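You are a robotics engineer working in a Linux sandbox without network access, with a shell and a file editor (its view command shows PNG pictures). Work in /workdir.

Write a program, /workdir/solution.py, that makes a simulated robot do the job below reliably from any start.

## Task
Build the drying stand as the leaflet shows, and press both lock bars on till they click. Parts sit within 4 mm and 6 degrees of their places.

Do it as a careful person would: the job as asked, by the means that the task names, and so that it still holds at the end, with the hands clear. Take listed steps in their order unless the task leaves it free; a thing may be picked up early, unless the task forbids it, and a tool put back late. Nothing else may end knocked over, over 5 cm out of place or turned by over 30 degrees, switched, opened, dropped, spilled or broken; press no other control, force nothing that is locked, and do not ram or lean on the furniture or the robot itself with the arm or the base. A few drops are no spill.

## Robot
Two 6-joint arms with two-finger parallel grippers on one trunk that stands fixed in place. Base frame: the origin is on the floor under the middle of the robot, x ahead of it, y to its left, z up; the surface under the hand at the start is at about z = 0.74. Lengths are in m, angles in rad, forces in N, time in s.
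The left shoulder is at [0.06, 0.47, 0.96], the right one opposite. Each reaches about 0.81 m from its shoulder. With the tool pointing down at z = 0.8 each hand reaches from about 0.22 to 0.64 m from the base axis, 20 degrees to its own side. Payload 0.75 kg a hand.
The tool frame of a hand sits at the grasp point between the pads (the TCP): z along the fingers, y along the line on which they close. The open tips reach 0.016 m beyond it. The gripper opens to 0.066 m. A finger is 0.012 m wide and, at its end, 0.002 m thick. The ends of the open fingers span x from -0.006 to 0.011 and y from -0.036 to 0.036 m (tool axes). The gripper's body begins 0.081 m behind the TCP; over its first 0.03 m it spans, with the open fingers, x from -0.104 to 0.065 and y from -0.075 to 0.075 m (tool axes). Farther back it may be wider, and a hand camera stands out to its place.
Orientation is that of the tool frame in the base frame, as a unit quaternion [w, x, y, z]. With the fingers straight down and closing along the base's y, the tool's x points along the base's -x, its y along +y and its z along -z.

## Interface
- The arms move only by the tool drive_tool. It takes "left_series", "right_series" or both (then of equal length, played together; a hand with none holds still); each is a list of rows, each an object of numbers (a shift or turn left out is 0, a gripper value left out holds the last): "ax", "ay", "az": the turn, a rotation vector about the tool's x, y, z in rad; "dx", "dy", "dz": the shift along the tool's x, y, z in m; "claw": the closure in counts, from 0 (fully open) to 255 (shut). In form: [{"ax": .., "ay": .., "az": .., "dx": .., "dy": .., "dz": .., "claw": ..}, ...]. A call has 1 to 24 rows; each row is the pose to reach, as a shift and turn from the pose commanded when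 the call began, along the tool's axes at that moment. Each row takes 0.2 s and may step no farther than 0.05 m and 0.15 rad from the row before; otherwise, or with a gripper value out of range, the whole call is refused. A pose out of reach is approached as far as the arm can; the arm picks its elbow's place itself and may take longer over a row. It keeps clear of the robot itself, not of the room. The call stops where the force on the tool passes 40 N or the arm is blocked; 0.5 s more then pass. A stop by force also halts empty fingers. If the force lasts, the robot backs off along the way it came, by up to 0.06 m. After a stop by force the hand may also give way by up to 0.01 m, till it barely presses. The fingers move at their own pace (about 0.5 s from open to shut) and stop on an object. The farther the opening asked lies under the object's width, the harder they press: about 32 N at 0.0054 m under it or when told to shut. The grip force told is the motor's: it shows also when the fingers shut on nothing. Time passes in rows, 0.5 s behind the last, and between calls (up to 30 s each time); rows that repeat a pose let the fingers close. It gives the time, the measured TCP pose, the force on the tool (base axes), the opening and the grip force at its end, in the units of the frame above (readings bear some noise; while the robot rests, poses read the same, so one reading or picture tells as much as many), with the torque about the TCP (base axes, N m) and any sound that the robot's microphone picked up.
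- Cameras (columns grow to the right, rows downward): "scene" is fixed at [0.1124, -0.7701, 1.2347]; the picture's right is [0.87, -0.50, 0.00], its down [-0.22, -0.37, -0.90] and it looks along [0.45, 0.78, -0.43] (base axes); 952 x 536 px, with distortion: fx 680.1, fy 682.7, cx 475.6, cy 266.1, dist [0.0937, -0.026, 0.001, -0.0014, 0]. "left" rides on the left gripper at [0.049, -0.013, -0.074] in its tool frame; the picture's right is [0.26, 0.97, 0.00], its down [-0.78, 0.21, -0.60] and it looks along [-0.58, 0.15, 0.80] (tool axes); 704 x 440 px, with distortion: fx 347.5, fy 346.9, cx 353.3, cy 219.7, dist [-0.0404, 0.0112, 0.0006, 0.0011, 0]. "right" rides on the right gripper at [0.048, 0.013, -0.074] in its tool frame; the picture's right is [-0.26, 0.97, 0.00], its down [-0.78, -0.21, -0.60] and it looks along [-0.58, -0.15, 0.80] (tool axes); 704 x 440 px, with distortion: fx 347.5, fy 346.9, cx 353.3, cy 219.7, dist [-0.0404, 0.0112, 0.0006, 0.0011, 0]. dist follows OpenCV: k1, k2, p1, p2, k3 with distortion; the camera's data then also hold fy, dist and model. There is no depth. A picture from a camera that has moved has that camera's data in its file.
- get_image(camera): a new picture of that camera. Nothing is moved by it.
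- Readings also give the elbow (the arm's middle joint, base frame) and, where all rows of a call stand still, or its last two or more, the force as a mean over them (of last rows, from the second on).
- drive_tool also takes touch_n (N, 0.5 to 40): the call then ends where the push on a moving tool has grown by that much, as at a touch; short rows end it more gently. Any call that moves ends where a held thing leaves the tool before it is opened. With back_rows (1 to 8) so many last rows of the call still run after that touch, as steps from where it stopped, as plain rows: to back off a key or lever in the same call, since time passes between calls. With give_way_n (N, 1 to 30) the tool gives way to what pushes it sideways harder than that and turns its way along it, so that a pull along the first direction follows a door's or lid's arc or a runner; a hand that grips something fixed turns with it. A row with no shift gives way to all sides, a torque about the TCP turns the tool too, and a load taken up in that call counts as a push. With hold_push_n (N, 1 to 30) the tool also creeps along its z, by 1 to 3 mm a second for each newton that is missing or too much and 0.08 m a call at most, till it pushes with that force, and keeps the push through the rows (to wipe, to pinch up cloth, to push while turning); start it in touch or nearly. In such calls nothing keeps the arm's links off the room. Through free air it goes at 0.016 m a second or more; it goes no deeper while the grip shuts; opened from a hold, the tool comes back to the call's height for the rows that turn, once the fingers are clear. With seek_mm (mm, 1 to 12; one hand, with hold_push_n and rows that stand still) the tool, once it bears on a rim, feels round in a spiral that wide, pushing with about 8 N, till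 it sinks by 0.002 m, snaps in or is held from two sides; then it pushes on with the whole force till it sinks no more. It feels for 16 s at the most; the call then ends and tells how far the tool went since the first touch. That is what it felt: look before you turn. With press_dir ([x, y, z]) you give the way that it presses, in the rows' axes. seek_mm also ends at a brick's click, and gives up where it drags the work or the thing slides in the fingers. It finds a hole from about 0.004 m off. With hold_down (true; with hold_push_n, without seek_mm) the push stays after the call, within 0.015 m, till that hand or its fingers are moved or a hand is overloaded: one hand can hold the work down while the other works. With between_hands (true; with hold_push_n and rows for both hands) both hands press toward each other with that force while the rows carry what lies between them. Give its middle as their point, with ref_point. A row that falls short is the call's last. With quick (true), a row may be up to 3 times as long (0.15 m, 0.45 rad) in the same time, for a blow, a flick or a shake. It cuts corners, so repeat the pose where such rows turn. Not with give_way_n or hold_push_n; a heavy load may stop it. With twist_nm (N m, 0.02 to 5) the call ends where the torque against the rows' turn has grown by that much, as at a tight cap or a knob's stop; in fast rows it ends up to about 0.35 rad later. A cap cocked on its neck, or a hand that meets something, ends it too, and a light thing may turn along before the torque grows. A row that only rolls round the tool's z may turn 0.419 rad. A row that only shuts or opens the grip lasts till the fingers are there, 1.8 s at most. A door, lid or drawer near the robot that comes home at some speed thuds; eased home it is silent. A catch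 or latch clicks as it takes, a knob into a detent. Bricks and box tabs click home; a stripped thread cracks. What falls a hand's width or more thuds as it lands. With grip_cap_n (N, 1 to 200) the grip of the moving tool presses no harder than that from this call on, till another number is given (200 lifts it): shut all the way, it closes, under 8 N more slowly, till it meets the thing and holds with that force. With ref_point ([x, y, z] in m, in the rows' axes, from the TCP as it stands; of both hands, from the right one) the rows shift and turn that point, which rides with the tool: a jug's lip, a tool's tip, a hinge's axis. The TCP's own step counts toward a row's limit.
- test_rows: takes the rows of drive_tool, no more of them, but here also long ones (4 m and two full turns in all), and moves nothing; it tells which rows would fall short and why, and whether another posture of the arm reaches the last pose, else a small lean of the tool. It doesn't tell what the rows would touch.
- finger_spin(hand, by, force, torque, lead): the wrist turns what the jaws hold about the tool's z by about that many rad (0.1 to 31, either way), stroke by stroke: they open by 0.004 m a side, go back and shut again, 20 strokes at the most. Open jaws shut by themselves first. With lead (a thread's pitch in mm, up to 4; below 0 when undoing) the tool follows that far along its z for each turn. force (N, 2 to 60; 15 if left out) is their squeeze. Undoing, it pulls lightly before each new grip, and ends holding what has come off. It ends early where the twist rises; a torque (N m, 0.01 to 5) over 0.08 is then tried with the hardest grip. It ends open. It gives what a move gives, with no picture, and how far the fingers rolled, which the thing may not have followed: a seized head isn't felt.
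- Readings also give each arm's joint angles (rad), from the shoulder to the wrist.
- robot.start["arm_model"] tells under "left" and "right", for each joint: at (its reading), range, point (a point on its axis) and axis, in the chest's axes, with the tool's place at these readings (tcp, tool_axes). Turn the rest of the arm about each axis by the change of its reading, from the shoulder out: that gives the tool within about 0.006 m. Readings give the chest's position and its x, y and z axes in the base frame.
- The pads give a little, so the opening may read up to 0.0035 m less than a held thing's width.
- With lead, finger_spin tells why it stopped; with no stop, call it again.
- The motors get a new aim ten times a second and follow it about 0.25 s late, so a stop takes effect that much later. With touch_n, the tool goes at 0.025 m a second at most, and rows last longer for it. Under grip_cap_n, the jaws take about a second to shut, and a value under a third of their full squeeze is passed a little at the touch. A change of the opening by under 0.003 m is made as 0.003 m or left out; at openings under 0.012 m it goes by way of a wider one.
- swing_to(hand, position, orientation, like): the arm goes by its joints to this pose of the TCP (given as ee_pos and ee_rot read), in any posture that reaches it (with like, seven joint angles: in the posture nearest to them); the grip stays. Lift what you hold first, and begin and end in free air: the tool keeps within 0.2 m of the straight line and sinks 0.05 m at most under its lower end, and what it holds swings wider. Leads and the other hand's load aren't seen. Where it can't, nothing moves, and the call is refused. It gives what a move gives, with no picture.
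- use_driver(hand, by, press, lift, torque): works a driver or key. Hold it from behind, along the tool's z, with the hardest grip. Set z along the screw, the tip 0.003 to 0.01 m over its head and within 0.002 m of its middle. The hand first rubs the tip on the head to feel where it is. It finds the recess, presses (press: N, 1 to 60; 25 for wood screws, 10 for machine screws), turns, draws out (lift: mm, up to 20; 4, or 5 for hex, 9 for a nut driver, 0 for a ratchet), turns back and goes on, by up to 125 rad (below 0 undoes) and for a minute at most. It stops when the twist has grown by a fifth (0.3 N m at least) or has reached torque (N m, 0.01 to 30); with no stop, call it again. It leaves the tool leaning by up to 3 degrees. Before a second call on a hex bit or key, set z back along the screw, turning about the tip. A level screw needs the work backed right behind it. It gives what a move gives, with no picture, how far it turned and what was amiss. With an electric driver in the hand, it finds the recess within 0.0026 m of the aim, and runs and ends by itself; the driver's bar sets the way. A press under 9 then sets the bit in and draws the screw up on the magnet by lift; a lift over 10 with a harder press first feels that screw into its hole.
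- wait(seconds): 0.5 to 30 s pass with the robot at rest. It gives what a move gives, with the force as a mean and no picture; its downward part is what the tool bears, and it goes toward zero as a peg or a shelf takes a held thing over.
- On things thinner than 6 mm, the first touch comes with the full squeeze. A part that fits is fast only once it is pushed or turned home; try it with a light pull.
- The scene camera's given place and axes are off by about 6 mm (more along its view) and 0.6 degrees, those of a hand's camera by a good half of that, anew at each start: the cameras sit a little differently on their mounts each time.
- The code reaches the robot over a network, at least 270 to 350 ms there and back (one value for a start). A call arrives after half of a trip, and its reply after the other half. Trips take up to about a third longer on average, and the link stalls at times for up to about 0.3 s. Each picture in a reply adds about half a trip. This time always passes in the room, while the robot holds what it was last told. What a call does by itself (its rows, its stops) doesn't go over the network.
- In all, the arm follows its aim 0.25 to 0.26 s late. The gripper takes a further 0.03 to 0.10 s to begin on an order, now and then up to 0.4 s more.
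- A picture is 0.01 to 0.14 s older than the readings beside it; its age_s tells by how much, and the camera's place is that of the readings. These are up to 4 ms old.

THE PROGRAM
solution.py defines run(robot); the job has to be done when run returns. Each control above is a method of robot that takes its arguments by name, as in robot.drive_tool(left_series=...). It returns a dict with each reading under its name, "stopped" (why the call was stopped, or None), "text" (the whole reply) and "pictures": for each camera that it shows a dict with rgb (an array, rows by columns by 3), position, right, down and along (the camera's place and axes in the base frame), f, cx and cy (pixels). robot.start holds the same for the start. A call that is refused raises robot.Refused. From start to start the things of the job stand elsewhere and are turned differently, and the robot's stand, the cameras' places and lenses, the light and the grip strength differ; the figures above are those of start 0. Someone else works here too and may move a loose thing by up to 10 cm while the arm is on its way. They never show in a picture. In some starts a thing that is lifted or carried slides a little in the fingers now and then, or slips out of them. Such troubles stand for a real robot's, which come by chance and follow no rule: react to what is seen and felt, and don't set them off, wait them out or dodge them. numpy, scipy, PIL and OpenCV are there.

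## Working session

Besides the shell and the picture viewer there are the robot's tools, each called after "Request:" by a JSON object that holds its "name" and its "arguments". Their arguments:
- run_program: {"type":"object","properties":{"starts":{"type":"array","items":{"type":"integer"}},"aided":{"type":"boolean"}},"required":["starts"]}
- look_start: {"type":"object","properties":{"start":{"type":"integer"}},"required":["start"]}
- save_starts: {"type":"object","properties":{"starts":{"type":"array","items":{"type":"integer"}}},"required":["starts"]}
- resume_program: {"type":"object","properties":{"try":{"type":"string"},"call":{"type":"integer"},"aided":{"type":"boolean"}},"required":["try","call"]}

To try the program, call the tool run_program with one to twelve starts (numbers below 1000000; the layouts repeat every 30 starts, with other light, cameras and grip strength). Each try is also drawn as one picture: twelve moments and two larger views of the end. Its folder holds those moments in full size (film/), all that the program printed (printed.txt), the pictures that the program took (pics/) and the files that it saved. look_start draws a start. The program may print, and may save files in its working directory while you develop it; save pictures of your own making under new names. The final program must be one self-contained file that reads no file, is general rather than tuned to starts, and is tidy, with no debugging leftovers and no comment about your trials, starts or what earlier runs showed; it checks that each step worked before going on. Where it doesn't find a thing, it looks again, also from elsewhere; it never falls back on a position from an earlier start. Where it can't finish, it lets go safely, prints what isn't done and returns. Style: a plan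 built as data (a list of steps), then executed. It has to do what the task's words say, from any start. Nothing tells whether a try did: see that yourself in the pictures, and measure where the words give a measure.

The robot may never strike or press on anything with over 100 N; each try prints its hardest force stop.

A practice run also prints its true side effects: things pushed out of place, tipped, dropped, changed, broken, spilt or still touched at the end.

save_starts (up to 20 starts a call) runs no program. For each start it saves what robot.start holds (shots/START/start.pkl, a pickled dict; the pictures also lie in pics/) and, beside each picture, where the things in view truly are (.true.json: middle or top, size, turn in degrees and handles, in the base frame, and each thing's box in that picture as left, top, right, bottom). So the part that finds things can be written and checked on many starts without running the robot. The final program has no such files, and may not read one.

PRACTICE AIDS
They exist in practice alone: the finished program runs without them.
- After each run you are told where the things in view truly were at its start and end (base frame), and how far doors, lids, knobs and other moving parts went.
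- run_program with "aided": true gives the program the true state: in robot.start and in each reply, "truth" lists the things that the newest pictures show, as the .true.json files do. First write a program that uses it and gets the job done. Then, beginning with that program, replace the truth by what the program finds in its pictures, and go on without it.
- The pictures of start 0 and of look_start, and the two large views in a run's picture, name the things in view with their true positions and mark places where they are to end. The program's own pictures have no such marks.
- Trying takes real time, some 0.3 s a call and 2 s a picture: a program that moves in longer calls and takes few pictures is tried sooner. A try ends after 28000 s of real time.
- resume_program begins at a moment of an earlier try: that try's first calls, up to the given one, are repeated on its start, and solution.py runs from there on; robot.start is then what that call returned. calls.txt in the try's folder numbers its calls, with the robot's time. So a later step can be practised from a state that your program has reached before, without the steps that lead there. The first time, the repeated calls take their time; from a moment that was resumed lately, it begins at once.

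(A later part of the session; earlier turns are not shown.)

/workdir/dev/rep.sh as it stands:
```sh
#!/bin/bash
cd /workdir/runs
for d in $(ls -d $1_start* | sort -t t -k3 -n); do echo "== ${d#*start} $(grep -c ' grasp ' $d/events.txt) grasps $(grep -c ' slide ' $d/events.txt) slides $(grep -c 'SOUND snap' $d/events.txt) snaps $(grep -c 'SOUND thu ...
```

Request:
{"name": "run_program", "arguments": {"starts": [162,163,164,165,166,167,168,169,170,171,172,173]}}

```text
start 162: the program ran to its end; ended at 898 s after 392 calls; force stops 0; side effects: none; picture: runs/022_start162/film.png
truly, at the start (base frame, m): bamboo stand base middle [0.583, -0.09, 0.758], turned -90.0 degrees; drip tray middle [0.418, -0.09, 0.76], turned -88.0 degrees; stand upright middle [0.426, -0.298, 0.752], turned 2.0 degrees; stand upright middle [0.622, -0.298, 0.752], turned 2.0 degrees; bamboo rail middle [0.532, 0.219, 0.748], turned 5.0 degrees; bamboo rail middle [0.503, 0.135, 0.756], turned 0.0 degrees; bamboo rail middle [0.503, 0.101, 0.756], turned 0.0 degrees; bamboo rail middle [0.503, 0.067, 0.756], turned 0.0 degrees; lock bar middle [0.418, 0.026, 0.753], turned -90.0 degrees; lock bar middle [0.418, -0.206, 0.753], turned -90.0 degrees; stand parts board middle [0.523, -0.09, 0.748], turned -90.0 degrees; yellow t-shirt middle [0.571, 0.35, 0.772], its own corners (two of the hem, then the upper outer ends) [[0.492, 0.345, 0.741], [0.564, 0.354, 0.741], [0.62, 0.252, 0.741], [0.516, 0.426, 0.741]], the middle of its top edge [0.655, 0.327, 0.745], 20% lying open
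truly, at the end (base frame, m): bamboo stand base middle [0.557, -0.079, 0.758], turned -104.0 degrees; drip tray middle [0.557, -0.079, 0.779], turned -103.0 degrees; stand upright middle [0.58, 0.018, 0.834], turned 76.0 degrees; stand upright middle [0.533, -0.176, 0.834], turned 76.0 degrees; bamboo rail middle [0.51, -0.066, 0.9], turned -104.0 degrees; bamboo rail middle [0.541, -0.076, 0.9], turned -104.0 degrees; bamboo rail middle [0.572, -0.084, 0.9], turned -104.0 degrees; bamboo rail middle [0.604, -0.089, 0.9], turned 76.0 degrees; lock bar middle [0.58, 0.018, 0.916], turned 76.0 degrees; lock bar middle [0.533, -0.176, 0.916], turned -104.0 degrees; yellow t-shirt middle [0.571, 0.35, 0.772], its own corners (two of the hem, then the upper outer ends) [[0.492, 0.345, 0.741], [0.564, 0.354, 0.741], [0.62, 0.252, 0.741], [0.516, 0.426, 0.741]], the middle of its top edge [0.655, 0.327, 0.745], 20% lying open

start 163: the program ran to its end; ended at 939 s after 427 calls; force stops 0; side effects: none; picture: runs/022_start163/film.png
truly, at the start (base frame, m): bamboo stand base middle [0.598, 0.069, 0.758], turned -8.0 degrees; drip tray middle [0.368, 0.06, 0.76], turned -88.0 degrees; stand upright middle [0.375, -0.148, 0.752], turned 2.0 degrees; stand upright middle [0.571, -0.148, 0.752], turned 2.0 degrees; bamboo rail middle [0.453, 0.319, 0.756], turned 0.0 degrees; bamboo rail middle [0.453, 0.285, 0.756], turned 0.0 degrees; bamboo rail middle [0.453, 0.251, 0.756], turned 0.0 degrees; bamboo rail middle [0.453, 0.217, 0.756], turned 0.0 degrees; lock bar middle [0.368, 0.176, 0.753], turned -90.0 degrees; lock bar middle [0.368, -0.056, 0.753], turned -90.0 degrees; yellow t-shirt middle [0.521, 0.499, 0.772], its own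 corners (two of the hem, then the upper outer ends) [[0.442, 0.495, 0.741], [0.514, 0.503, 0.741], [0.57, 0.401, 0.741], [0.466, 0.576, 0.741]], the middle of its top edge [0.605, 0.477, 0.745], 20% lying open; stand parts board middle [0.473, 0.06, 0.748], turned -90.0 degrees
truly, at the end (base frame, m): bamboo stand base middle [0.486, 0.082, 0.758], turned 19.0 degrees; drip tray middle [0.485, 0.082, 0.779], turned 19.0 degrees; stand upright middle [0.58, 0.115, 0.834], turned 19.0 degrees; stand upright middle [0.391, 0.05, 0.834], turned 19.0 degrees; bamboo rail middle [0.501, 0.037, 0.9], turned -161.0 degrees; bamboo rail middle [0.491, 0.068, 0.9], turned -161.0 degrees; bamboo rail middle [0.479, 0.097, 0.9], turned 19.0 degrees; bamboo rail middle [0.47, 0.128, 0.9], turned -161.0 degrees; lock bar middle [0.58, 0.115, 0.916], turned -161.0 degrees; lock bar middle [0.391, 0.05, 0.916], turned 19.0 degrees; yellow t-shirt middle [0.521, 0.499, 0.772], its own corners (two of the hem, then the upper outer ends) [[0.442, 0.495, 0.741], [0.514, 0.503, 0.741], [0.57, 0.401, 0.741], [0.466, 0.576, 0.741]], the middle of its top edge [0.605, 0.477, 0.745], 20% lying open

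start 164: the program ran to its end; ended at 820 s after 366 calls; force stops 0; side effects: none; picture: runs/022_start164/film.png
truly, at the start (base frame, m): bamboo stand base middle [0.486, -0.09, 0.758], turned -90.0 degrees; drip tray middle [0.321, -0.089, 0.76], turned -88.0 degrees; stand upright middle [0.328, -0.297, 0.752], turned 2.0 degrees; stand upright middle [0.524, -0.298, 0.752], turned 2.0 degrees; bamboo rail middle [0.407, 0.169, 0.756], turned 0.0 degrees; bamboo rail middle [0.407, 0.135, 0.756], turned 0.0 degrees; bamboo rail middle [0.407, 0.101, 0.756], turned 0.0 degrees; bamboo rail middle [0.407, 0.067, 0.756], turned 0.0 degrees; lock bar middle [0.322, 0.027, 0.753], turned -90.0 degrees; lock bar middle [0.321, -0.205, 0.753], turned -90.0 degrees; yellow t-shirt middle [0.471, 0.349, 0.772], its own corners (two of the hem, then the upper outer ends) [[0.392, 0.345, 0.741], [0.464, 0.353, 0.741], [0.52, 0.251, 0.741], [0.416, 0.426, 0.741]], the middle of its top edge [0.555, 0.327, 0.745], 20% lying open; stand parts board middle [0.426, -0.09, 0.748], turned -90.0 degrees
truly, at the end (base frame, m): bamboo stand base middle [0.486, -0.09, 0.758], turned -90.0 degrees; drip tray middle [0.486, -0.091, 0.779], turned 90.0 degrees; stand upright middle [0.487, 0.01, 0.835], turned 90.0 degrees; stand upright middle [0.486, -0.19, 0.835], turned 90.0 degrees; bamboo rail middle [0.471, -0.089, 0.9], turned -90.0 degrees; bamboo rail middle [0.503, -0.089, 0.9], turned -90.0 degrees; bamboo rail middle [0.439, -0.089, 0.9], turned -90.0 degrees; bamboo rail middle [0.535, -0.088, 0.9], turned 90.0 degrees; lock bar middle [0.486, -0.191, 0.916], turned -90.0 degrees; lock bar middle [0.487, 0.011, 0.916], turned -90.0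 degrees; yellow t-shirt middle [0.471, 0.349, 0.772], its own corners (two of the hem, then the upper outer ends) [[0.392, 0.345, 0.741], [0.464, 0.353, 0.741], [0.52, 0.251, 0.741], [0.416, 0.426, 0.741]], the middle of its top edge [0.555, 0.327, 0.745], 20% lying open; stand parts board middle [0.426, -0.089, 0.748], turned -90.0 degrees
truly, parts that move: blue mailer right front ear turns from 90 (shut) to 0 (open) degrees: -0 at the start, -0 to -0 on the way, -0 at the end; blue mailer right outer wall turns from 90 (shut) to 0 (open) degrees: 0 at the start, 0 to 0 on the way, 0 at the end; blue mailer right wall top turns from 90 (shut) to 0 (open) degrees: 0 at the start, 0 to 0 on the way, 0 at the end; blue mailer right inner wall turns from 90 (shut) to 0 (open) degrees: 0 at the start, 0 to 0 on the way, 0 at the end

start 165: the program ran to its end; ended at 735 s after 350 calls; force stops 0; side effects: none; picture: runs/022_start165/film.png
truly, at the start (base frame, m): bamboo stand base middle [0.483, -0.04, 0.758], turned -90.0 degrees; drip tray middle [0.318, -0.04, 0.76], turned -88.0 degrees; stand upright middle [0.325, -0.248, 0.752], turned 2.0 degrees; stand upright middle [0.521, -0.248, 0.752], turned 2.0 degrees; bamboo rail middle [0.403, 0.219, 0.756], turned 0.0 degrees; bamboo rail middle [0.403, 0.185, 0.756], turned 0.0 degrees; bamboo rail middle [0.403, 0.151, 0.756], turned 0.0 degrees; bamboo rail middle [0.403, 0.117, 0.756], turned 0.0 degrees; lock bar middle [0.318, 0.076, 0.753], turned -90.0 degrees; lock bar middle [0.318, -0.156, 0.753], turned -90.0 degrees; yellow t-shirt middle [0.471, 0.399, 0.772], its own corners (two of the hem, then the upper outer ends) [[0.392, 0.395, 0.741], [0.464, 0.403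, 0.741], [0.52, 0.301, 0.741], [0.416, 0.476, 0.741]], the middle of its top edge [0.555, 0.377, 0.745], 20% lying open; stand parts board middle [0.423, -0.04, 0.748], turned -90.0 degrees
truly, at the end (base frame, m): bamboo stand base middle [0.483, -0.04, 0.758], turned -90.0 degrees; drip tray middle [0.484, -0.04, 0.779], turned -90.0 degrees; stand upright middle [0.483, -0.14, 0.834], turned 90.0 degrees; stand upright middle [0.483, 0.06, 0.834], turned -90.0 degrees; bamboo rail middle [0.531, -0.04, 0.9], turned 90.0 degrees; bamboo rail middle [0.435, -0.038, 0.9], turned -90.0 degrees; bamboo rail middle [0.467, -0.039, 0.9], turned -90.0 degrees; bamboo rail middle [0.499, -0.039, 0.9], turned -90.0 degrees; lock bar middle [0.483, 0.06, 0.916], turned -90.0 degrees; lock bar middle [0.483, -0.14, 0.916], turned -91.0 degrees; yellow t-shirt middle [0.471, 0.399, 0.772], its own corners (two of the hem, then the upper outer ends) [[0.392, 0.395, 0.741], [0.464, 0.403, 0.741], [0.52, 0.301, 0.741], [0.416, 0.476, 0.741]], the middle of its top edge [0.555, 0.377, 0.745], 20% lying open

start 166: the program ran to its end; ended at 788 s after 374 calls; force stops 0; side effects: none; picture: runs/022_start166/film.png
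truly, at the start (base frame, m): bamboo stand base middle [0.533, -0.09, 0.758], turned -90.0 degrees; drip tray middle [0.368, -0.09, 0.76], turned -88.0 degrees; stand upright middle [0.375, -0.298, 0.752], turned 2.0 degrees; stand upright middle [0.571, -0.298, 0.752], turned 2.0 degrees; bamboo rail middle [0.453, 0.169, 0.756], turned 0.0 degrees; bamboo rail middle [0.462, 0.215, 0.748], turned -178.0 degrees; bamboo rail middle [0.453, 0.101, 0.756], turned 0.0 degrees; bamboo rail middle [0.453, 0.067, 0.756], turned 0.0 degrees; lock bar middle [0.368, 0.026, 0.753], turned -90.0 degrees; lock bar middle [0.368, -0.206, 0.753], turned -90.0 degrees; stand parts board middle [0.473, -0.09, 0.748], turned -90.0 degrees; yellow t-shirt middle [0.521, 0.349, 0.772], its own corners (two of the hem, then the upper outer ends) [[0.442, 0.345, 0.741], [0.514, 0.353, 0.741], [0.57, 0.251, 0.741], [0.466, 0.426, 0.741]], the middle of its top edge [0.605, 0.327, 0.745], 20% lying open
truly, at the end (base frame, m): bamboo stand base middle [0.533, -0.09, 0.758], turned -90.0 degrees; drip tray middle [0.534, -0.089, 0.779], turned -90.0 degrees; stand upright middle [0.533, -0.19, 0.834], turned 90.0 degrees; stand upright middle [0.533, 0.01, 0.834], turned -90.0 degrees; bamboo rail middle [0.518, -0.09, 0.9], turned -90.0 degrees; bamboo rail middle [0.486, -0.089, 0.9], turned 90.0 degrees; bamboo rail middle [0.55, -0.089, 0.9], turned -90.0 degrees; bamboo rail middle [0.582, -0.089, 0.9], turned 90.0 degrees; lock bar middle [0.533, -0.19, 0.916], turned -90.0 degrees; lock bar middle [0.533, 0.01, 0.916], turned -90.0 degrees; yellow t-shirt middle [0.521, 0.349, 0.772], its own corners (two of the hem, then the upper outer ends) [[0.442, 0.345, 0.741],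 [0.514, 0.353, 0.741], [0.57, 0.251, 0.741], [0.466, 0.426, 0.741]], the middle of its top edge [0.605, 0.327, 0.745], 20% lying open; stand parts board middle [0.473, -0.09, 0.748], turned -90.0 degrees

start 167: the program ran to its end; ended at 907 s after 319 calls; force stops 0; side effects: none; picture: runs/022_start167/film.png
truly, at the start (base frame, m): bamboo stand base middle [0.483, -0.04, 0.758], turned -90.0 degrees; drip tray middle [0.318, -0.04, 0.76], turned -88.0 degrees; stand upright middle [0.326, -0.248, 0.752], turned 2.0 degrees; stand upright middle [0.522, -0.248, 0.752], turned 2.0 degrees; bamboo rail middle [0.403, 0.219, 0.756], turned 0.0 degrees; bamboo rail middle [0.415, 0.249, 0.748], turned 1.0 degrees; bamboo rail middle [0.403, 0.151, 0.756], turned 0.0 degrees; bamboo rail middle [0.403, 0.117, 0.756], turned 0.0 degrees; lock bar middle [0.318, 0.076, 0.753], turned -90.0 degrees; lock bar middle [0.318, -0.156, 0.753], turned -90.0 degrees; yellow t-shirt middle [0.471, 0.4, 0.772], its own corners (two of the hem, then the upper outer ends) [[0.392, 0.395, 0.741], [0.464, 0.404, 0.741], [0.52, 0.301, 0.741], [0.416, 0.476, 0.741]], the middle of its top edge [0.555, 0.377, 0.745], 20% lying open; stand parts board middle [0.423, -0.04, 0.748], turned -90.0 degrees
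truly, at the end (base frame, m): bamboo stand base middle [0.47, -0.018, 0.758], turned -101.0 degrees; drip tray middle [0.469, -0.019, 0.779], turned -101.0 degrees; stand upright middle [0.451, -0.116, 0.834], turned 79.0 degrees; stand upright middle [0.396, 0.021, 0.774], turned -16.0 degrees; bamboo rail middle [0.403, 0.219, 0.756], turned 0.0 degrees; bamboo rail middle [0.415, 0.249, 0.748], turned 1.0 degrees; bamboo rail middle [0.403, 0.151, 0.756], turned 0.0 degrees; bamboo rail middle [0.403, 0.117, 0.756], turned 0.0 degrees; lock bar middle [0.316, 0.077, 0.753], turned -90.0 degrees; lock bar middle [0.318, -0.156, 0.753], turned -90.0 degrees; yellow t-shirt middle [0.471, 0.4, 0.772], its own corners (two of the hem, then the upper outer ends) [[0.392, 0.395, 0.741], [0.464, 0.404, 0.741], [0.52, 0.301, 0.741], [0.416, 0.476, 0.741]], the middle of its top edge [0.555, 0.377, 0.745], 20% lying open
truly, parts that move: blue mailer right inner wall turns from 90 (shut) to 0 (open) degrees: 0 at the start, 0 to 0 on the way, 0 at the end

start 168: the program ran to its end; ended at 772 s after 348 calls; force stops 0; side effects: none; picture: runs/022_start168/film.png
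truly, at the start (base frame, m): bamboo stand base middle [0.515, -0.089, 0.758], turned 81.0 degrees; drip tray middle [0.318, -0.09, 0.76], turned -88.0 degrees; stand upright middle [0.325, -0.298, 0.752], turned 2.0 degrees; stand upright middle [0.521, -0.298, 0.752], turned 2.0 degrees; bamboo rail middle [0.403, 0.169, 0.756], turned 0.0 degrees; bamboo rail middle [0.403, 0.135, 0.756], turned 0.0 degrees; bamboo rail middle [0.403, 0.101, 0.756], turned 0.0 degrees; bamboo rail middle [0.403, 0.067, 0.756], turned 0.0 degrees; lock bar middle [0.318, 0.026, 0.753], turned -90.0 degrees; lock bar middle [0.318, -0.206, 0.753], turned -90.0 degrees; stand parts board middle [0.423, -0.09, 0.748], turned -90.0 degrees; yellow t-shirt middle [0.471, 0.349, 0.772], its own corners (two of the hem, then the upper outer ends) [[0.392, 0.345, 0.741], [0.464, 0.353, 0.741], [0.52, 0.251, 0.741], [0.416, 0.426, 0.741]], the middle of its top edge [0.555, 0.327, 0.745], 20% lying open
truly, at the end (base frame, m): bamboo stand base middle [0.515, -0.089, 0.758], turned 80.0 degrees; drip tray middle [0.515, -0.088, 0.779], turned 80.0 degrees; stand upright middle [0.532, 0.01, 0.834], turned 80.0 degrees; stand upright middle [0.498, -0.188, 0.834], turned 80.0 degrees; bamboo rail middle [0.499, -0.085, 0.9], turned -100.0 degrees; bamboo rail middle [0.468, -0.079, 0.9], turned -100.0 degrees; bamboo rail middle [0.531, -0.092, 0.9], turned 80.0 degrees; bamboo rail middle [0.562, -0.096, 0.9], turned 80.0 degrees; lock bar middle [0.498, -0.188, 0.916], turned -100.0 degrees; lock bar middle [0.532, 0.01, 0.916], turned -100.0 degrees; yellow t-shirt middle [0.471, 0.349, 0.772], its own corners (two of the hem, then the upper outer ends) [[0.392, 0.345, 0.741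], [0.464, 0.353, 0.741], [0.52, 0.251, 0.741], [0.416, 0.426, 0.741]], the middle of its top edge [0.555, 0.327, 0.745], 20% lying open; stand parts board middle [0.423, -0.09, 0.748], turned -90.0 degrees

start 169: the program ran to its end; ended at 679 s after 333 calls; force stops 0; side effects: none; picture: runs/022_start169/film.png
truly, at the start (base frame, m): bamboo stand base middle [0.483, -0.04, 0.758], turned -90.0 degrees; drip tray middle [0.318, -0.04, 0.76], turned -88.0 degrees; stand upright middle [0.325, -0.248, 0.752], turned 2.0 degrees; stand upright middle [0.521, -0.248, 0.752], turned 2.0 degrees; bamboo rail middle [0.403, 0.219, 0.756], turned 0.0 degrees; bamboo rail middle [0.403, 0.185, 0.756], turned 0.0 degrees; bamboo rail middle [0.403, 0.151, 0.756], turned 0.0 degrees; bamboo rail middle [0.403, 0.117, 0.756], turned 0.0 degrees; lock bar middle [0.318, 0.076, 0.753], turned -90.0 degrees; lock bar middle [0.318, -0.156, 0.753], turned -90.0 degrees; stand parts board middle [0.423, -0.04, 0.748], turned -90.0 degrees; yellow t-shirt middle [0.471, 0.399, 0.772], its own corners (two of the hem, then the upper outer ends) [[0.392, 0.395, 0.741], [0.464, 0.403, 0.741], [0.52, 0.301, 0.741], [0.416, 0.476, 0.741]], the middle of its top edge [0.555, 0.377, 0.745], 20% lying open
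truly, at the end (base frame, m): bamboo stand base middle [0.483, -0.04, 0.758], turned -90.0 degrees; drip tray middle [0.483, -0.039, 0.779], turned -90.0 degrees; stand upright middle [0.483, -0.14, 0.834], turned 90.0 degrees; stand upright middle [0.483, 0.06, 0.835], turned -90.0 degrees; bamboo rail middle [0.531, -0.041, 0.9], turned 90.0 degrees; bamboo rail middle [0.467, -0.042, 0.9], turned 90.0 degrees; bamboo rail middle [0.499, -0.039, 0.9], turned -90.0 degrees; bamboo rail middle [0.435, -0.04, 0.9], turned -90.0 degrees; lock bar middle [0.483, 0.061, 0.916], turned -90.0 degrees; lock bar middle [0.483, -0.14, 0.916], turned -90.0 degrees; yellow t-shirt middle [0.471, 0.399, 0.772], its own corners (two of the hem, then the upper outer ends) [[0.392, 0.395, 0.741], [0.464, 0.403, 0.741], [0.52, 0.301, 0.741], [0.416, 0.476, 0.741]], the middle of its top edge [0.555, 0.377, 0.745], 20% lying open

start 170: the program ran to its end; ended at 675 s after 334 calls; force stops 0; side effects: none; picture: runs/022_start170/film.png
truly, at the start (base frame, m): bamboo stand base middle [0.483, -0.04, 0.758], turned -90.0 degrees; drip tray middle [0.318, -0.04, 0.76], turned -88.0 degrees; stand upright middle [0.325, -0.248, 0.752], turned 2.0 degrees; stand upright middle [0.521, -0.248, 0.752], turned 2.0 degrees; bamboo rail middle [0.403, 0.219, 0.756], turned 0.0 degrees; bamboo rail middle [0.402, 0.261, 0.748], turned -178.0 degrees; bamboo rail middle [0.403, 0.151, 0.756], turned 0.0 degrees; bamboo rail middle [0.403, 0.117, 0.756], turned 0.0 degrees; lock bar middle [0.318, 0.076, 0.753], turned -90.0 degrees; lock bar middle [0.318, -0.156, 0.753], turned -90.0 degrees; stand parts board middle [0.423, -0.04, 0.748], turned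 -90.0 degrees; yellow t-shirt middle [0.471, 0.399, 0.772], its own corners (two of the hem, then the upper outer ends) [[0.392, 0.395, 0.741], [0.464, 0.403, 0.741], [0.52, 0.301, 0.741], [0.416, 0.476, 0.741]], the middle of its top edge [0.555, 0.377, 0.745], 20% lying open
truly, at the end (base frame, m): bamboo stand base middle [0.483, -0.04, 0.758], turned -90.0 degrees; drip tray middle [0.483, -0.04, 0.779], turned -90.0 degrees; stand upright middle [0.483, -0.14, 0.835], turned 90.0 degrees; stand upright middle [0.483, 0.06, 0.834], turned -89.0 degrees; bamboo rail middle [0.499, -0.041, 0.9], turned 90.0 degrees; bamboo rail middle [0.531, -0.043, 0.9], turned -90.0 degrees; bamboo rail middle [0.435, -0.041, 0.9], turned -90.0 degrees; bamboo rail middle [0.467, -0.041, 0.9], turned -90.0 degrees; lock bar middle [0.483, 0.06, 0.916], turned -89.0 degrees; lock bar middle [0.483, -0.141, 0.916], turned -90.0 degrees; yellow t-shirt middle [0.471, 0.399, 0.772], its own corners (two of the hem, then the upper outer ends) [[0.392, 0.395, 0.741], [0.464, 0.403, 0.741], [0.52, 0.301, 0.741], [0.416, 0.476, 0.741]], the middle of its top edge [0.555, 0.377, 0.745], 20% lying open

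start 171: the program ran to its end; ended at 633 s after 241 calls; force stops 1, the hardest at 51 N; side effects: none; picture: runs/022_start171/film.png
truly, at the start (base frame, m): bamboo stand base middle [0.483, -0.04, 0.758], turned -90.0 degrees; drip tray middle [0.318, -0.04, 0.76], turned -88.0 degrees; stand upright middle [0.325, -0.248, 0.752], turned 2.0 degrees; stand upright middle [0.521, -0.248, 0.752], turned 2.0 degrees; bamboo rail middle [0.403, 0.219, 0.756], turned 0.0 degrees; bamboo rail middle [0.403, 0.185, 0.756], turned 0.0 degrees; bamboo rail middle [0.403, 0.151, 0.756], turned 0.0 degrees; bamboo rail middle [0.403, 0.117, 0.756], turned 0.0 degrees; lock bar middle [0.318, 0.076, 0.753], turned -90.0 degrees; lock bar middle [0.318, -0.156, 0.753], turned -90.0 degrees; stand parts board middle [0.423, -0.04, 0.748], turned -90.0 degrees; yellow t-shirt middle [0.471, 0.399, 0.772], its own corners (two of the hem, then the upper outer ends) [[0.392, 0.395, 0.741], [0.464, 0.403, 0.741], [0.52, 0.301, 0.741], [0.416, 0.476, 0.741]], the middle of its top edge [0.555, 0.377, 0.745], 20% lying open
truly, at the end (base frame, m): bamboo stand base middle [0.459, -0.018, 0.758], turned -107.0 degrees; drip tray middle [0.459, -0.017, 0.779], turned -107.0 degrees; stand upright middle [0.43, -0.114, 0.834], turned 73.0 degrees; stand upright middle [0.488, 0.046, 0.851], turned -107.0 degrees; bamboo rail middle [0.403, 0.219, 0.756], turned 0.0 degrees; bamboo rail middle [0.403, 0.185, 0.756], turned 0.0 degrees; bamboo rail middle [0.403, 0.15, 0.756], turned 0.0 degrees; bamboo rail middle [0.401, 0.131, 0.763], turned 12.0 degrees; lock bar middle [0.318, 0.076, 0.753], turned -90.0 degrees; lock bar middle [0.318,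 -0.156, 0.753], turned -90.0 degrees; yellow t-shirt middle [0.471, 0.399, 0.772], its own corners (two of the hem, then the upper outer ends) [[0.392, 0.395, 0.741], [0.464, 0.403, 0.741], [0.52, 0.301, 0.741], [0.416, 0.476, 0.741]], the middle of its top edge [0.555, 0.377, 0.745], 20% lying open

start 172: the program ran to its end; ended at 761 s after 358 calls; force stops 0; side effects: none; picture: runs/022_start172/film.png
truly, at the start (base frame, m): bamboo stand base middle [0.533, -0.04, 0.758], turned -90.0 degrees; drip tray middle [0.368, -0.04, 0.76], turned -88.0 degrees; stand upright middle [0.376, -0.248, 0.752], turned 2.0 degrees; stand upright middle [0.572, -0.248, 0.752], turned 2.0 degrees; bamboo rail middle [0.453, 0.219, 0.756], turned 0.0 degrees; bamboo rail middle [0.453, 0.185, 0.756], turned 0.0 degrees; bamboo rail middle [0.472, 0.257, 0.748], turned -2.0 degrees; bamboo rail middle [0.453, 0.117, 0.756], turned 0.0 degrees; lock bar middle [0.368, 0.076, 0.753], turned -90.0 degrees; lock bar middle [0.368, -0.156, 0.753], turned -90.0 degrees; stand parts board middle [0.473, -0.04, 0.748], turned -90.0 degrees; yellow t-shirt middle [0.521, 0.4, 0.772], its own corners (two of the hem, then the upper outer ends) [[0.442, 0.395, 0.741], [0.514, 0.404, 0.741], [0.57, 0.301, 0.741], [0.466, 0.476, 0.741]], the middle of its top edge [0.605, 0.377, 0.745], 20% lying open
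truly, at the end (base frame, m): bamboo stand base middle [0.533, -0.04, 0.758], turned -90.0 degrees; drip tray middle [0.533, -0.039, 0.779], turned -90.0 degrees; stand upright middle [0.533, -0.14, 0.835], turned 90.0 degrees; stand upright middle [0.533, 0.06, 0.834], turned -90.0 degrees; bamboo rail middle [0.549, -0.04, 0.9], turned -90.0 degrees; bamboo rail middle [0.517, -0.04, 0.9], turned -90.0 degrees; bamboo rail middle [0.485, -0.04, 0.9], turned -90.0 degrees; bamboo rail middle [0.581, -0.038, 0.9], turned -90.0 degrees; lock bar middle [0.533, 0.06, 0.916], turned -90.0 degrees; lock bar middle [0.533, -0.139, 0.916], turned -90.0 degrees; yellow t-shirt middle [0.521, 0.4, 0.772], its own corners (two of the hem, then the upper outer ends) [[0.442, 0.395, 0.741], [0.514, 0.404, 0.741], [0.57, 0.301, 0.741], [0.466, 0.476, 0.741]], the middle of its top edge [0.605, 0.377, 0.745], 20% lying open
truly, parts that move: blue mailer right front ear turns from 90 (shut) to 0 (open) degrees: -0 at the start, -0 to -0 on the way, -0 at the end; blue mailer front wall turns from 90 (shut) to 0 (open) degrees: 0 at the start, 0 to 0 on the way, 0 at the end; blue mailer right outer wall turns from 90 (shut) to 0 (open) degrees: 0 at the start, 0 to 0 on the way, 0 at the end; blue mailer right wall top turns from 90 (shut) to 0 (open) degrees: 0 at the start, 0 to 0 on the way, 0 at the end; blue mailer right inner wall turns from 90 (shut) to 0 (open) degrees: 0 at the start, 0 to 0 on the way, 0 at the end

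start 173: the program ran to its end; ended at 763 s after 332 calls; force stops 0; side effects: none; picture: runs/022_start173/film.png
truly, at the start (base frame, m): bamboo stand base middle [0.483, -0.14, 0.758], turned -90.0 degrees; drip tray middle [0.318, -0.14, 0.76], turned -88.0 degrees; stand upright middle [0.326, -0.348, 0.752], turned 2.0 degrees; stand upright middle [0.522, -0.348, 0.752], turned 2.0 degrees; bamboo rail middle [0.403, 0.119, 0.756], turned 0.0 degrees; bamboo rail middle [0.403, 0.085, 0.756], turned 0.0 degrees; bamboo rail middle [0.403, 0.051, 0.756], turned 0.0 degrees; bamboo rail middle [0.403, 0.017, 0.756], turned 0.0 degrees; lock bar middle [0.318, -0.024, 0.753], turned -90.0 degrees; lock bar middle [0.318, -0.256, 0.753], turned -90.0 degrees; stand parts board middle [0.423, -0.14, 0.748], turned -90.0 degrees; yellow t-shirt middle [0.471, 0.3, 0.772], its own corners (two of the hem, then the upper outer ends) [[0.392, 0.295, 0.741], [0.464, 0.304, 0.741], [0.52, 0.201, 0.741], [0.416, 0.376, 0.741]], the middle of its top edge [0.555, 0.277, 0.745], 20% lying open
truly, at the end (base frame, m): bamboo stand base middle [0.483, -0.14, 0.758], turned -90.0 degrees; drip tray middle [0.482, -0.14, 0.779], turned 90.0 degrees; stand upright middle [0.483, -0.04, 0.834], turned 90.0 degrees; stand upright middle [0.483, -0.24, 0.834], turned 90.0 degrees; bamboo rail middle [0.435, -0.14, 0.9], turned -90.0 degrees; bamboo rail middle [0.467, -0.14, 0.9], turned 90.0 degrees; bamboo rail middle [0.499, -0.139, 0.9], turned 90.0 degrees; bamboo rail middle [0.531, -0.14, 0.9], turned 90.0 degrees; lock bar middle [0.483, -0.04, 0.916], turned -90.0 degrees; lock bar middle [0.483, -0.24, 0.916], turned -90.0 degrees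; yellow t-shirt middle [0.471, 0.3, 0.772], its own corners (two of the hem, then the upper outer ends) [[0.392, 0.295, 0.741], [0.464, 0.304, 0.741], [0.52, 0.201, 0.741], [0.416, 0.376, 0.741]], the middle of its top edge [0.555, 0.277, 0.745], 20% lying open; stand parts board middle [0.423, -0.14, 0.748], turned -90.0 degrees; folded yellow t-shirt middle [0.498, 0.561, 0.771], turned -89.0 degrees; folded yellow t-shirt middle [0.508, 0.565, 0.75], turned -91.0 degrees
```

```bash
cd /workdir/dev; cp -r src /tmp/src_022; ./rep.sh 022 8; grep -n 'grasp\|insert\|TROUBLE\|STOP\|SOUND\|tow' ../runs/022_start171/events.txt | cut -c1-200 | head -30
```

```text
== 162 13 grasps 0 slides 2 snaps 0 thuds The stand is built c392 L88 t898
      1 set lock bar 1 on its pegs: the bar is not where it was
== 163 15 grasps 0 slides 2 snaps 1 thuds The stand is built c427 L90 t939
      1 lay rail 3 into its notches: the rail is not between the fingers
== 164 10 grasps 0 slides 2 snaps 0 thuds The stand is built c366 L73 t820
== 165 11 grasps 1 slides 2 snaps 0 thuds The stand is built c350 L74 t735
== 166 11 grasps 0 slides 2 snaps 0 thuds The stand is built c374 L77 t788
== 167 7 grasps 0 slides 0 snaps 1 thuds Not done: find the c319 L93 t907
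      1 bring the base within reach of both hands: the base is not where it was
      3 stand upright 2 in its slot: no hand can bring the upright to its place
      1 Not done: find the base; lay the tray into the base; stand upright 1 in its slot; stand upright 2 in its slot; lay rail 1 into its
== 168 10 grasps 0 slides 2 snaps 0 thuds The stand is built c348 L73 t771
== 169 11 grasps 1 slides 2 snaps 0 thuds The stand is built c333 L73 t678
== 170 11 grasps 0 slides 2 snaps 0 thuds The stand is built c334 L71 t675
      1 lay the tray into the base: the tray is not where it was
== 171 5 grasps 0 slides 0 snaps 0 thuds Not done: lay the  c241 L71 t633
      1 lay the tray into the base: the right arm was stopped in row 18 (right hand): the force on the tool passed its limit at 51 N (the 
      5 lay the tray into the base: no hand can bring the tray to its place
      1 Not done: lay the tray into the base; stand upright 1 in its slot; stand upright 2 in its slot; lay rail 1 into its notches; lay r
== 172 10 grasps 0 slides 2 snaps 0 thuds The stand is built c358 L76 t761
== 173 9 grasps 0 slides 2 snaps 0 thuds The stand is built c332 L68 t763
29:c49 L19 t150 grasp right tray#1 cost 0.5 lean 25 roll -0
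37:c58 L21 t169 insert right [0.    0.    0.019]
60:c94 L32 t245 grasp right upright#2 cost 0.6 lean 39 roll -1
68:c104 L34 t279 insert right [-0.1    0.     0.006]
93:c143 L43 t372 grasp right tray#1 cost 0.2 lean 25 roll 0
94:c144 L43 t378 STOP stopped in row 18 (right hand): the force on the tool passed its limit at 51 N (the readings are from after the stop); the commanded pose is now the measured one
95:c145 L43 t379 TROUBLE the right arm was stopped in row 18 (right hand): the force on the tool passed its limit at 51 N (the readings are from after the stop); the commanded pose is now the measured
110:c167 L52 t441 grasp right upright#3 cost 2.8 lean 1 roll 1
125:c184 L56 t481 grasp left upright#3 cost 1.5 lean 40 roll -0
134:c195 L58 t509 insert left [0.1   0.    0.006]
```

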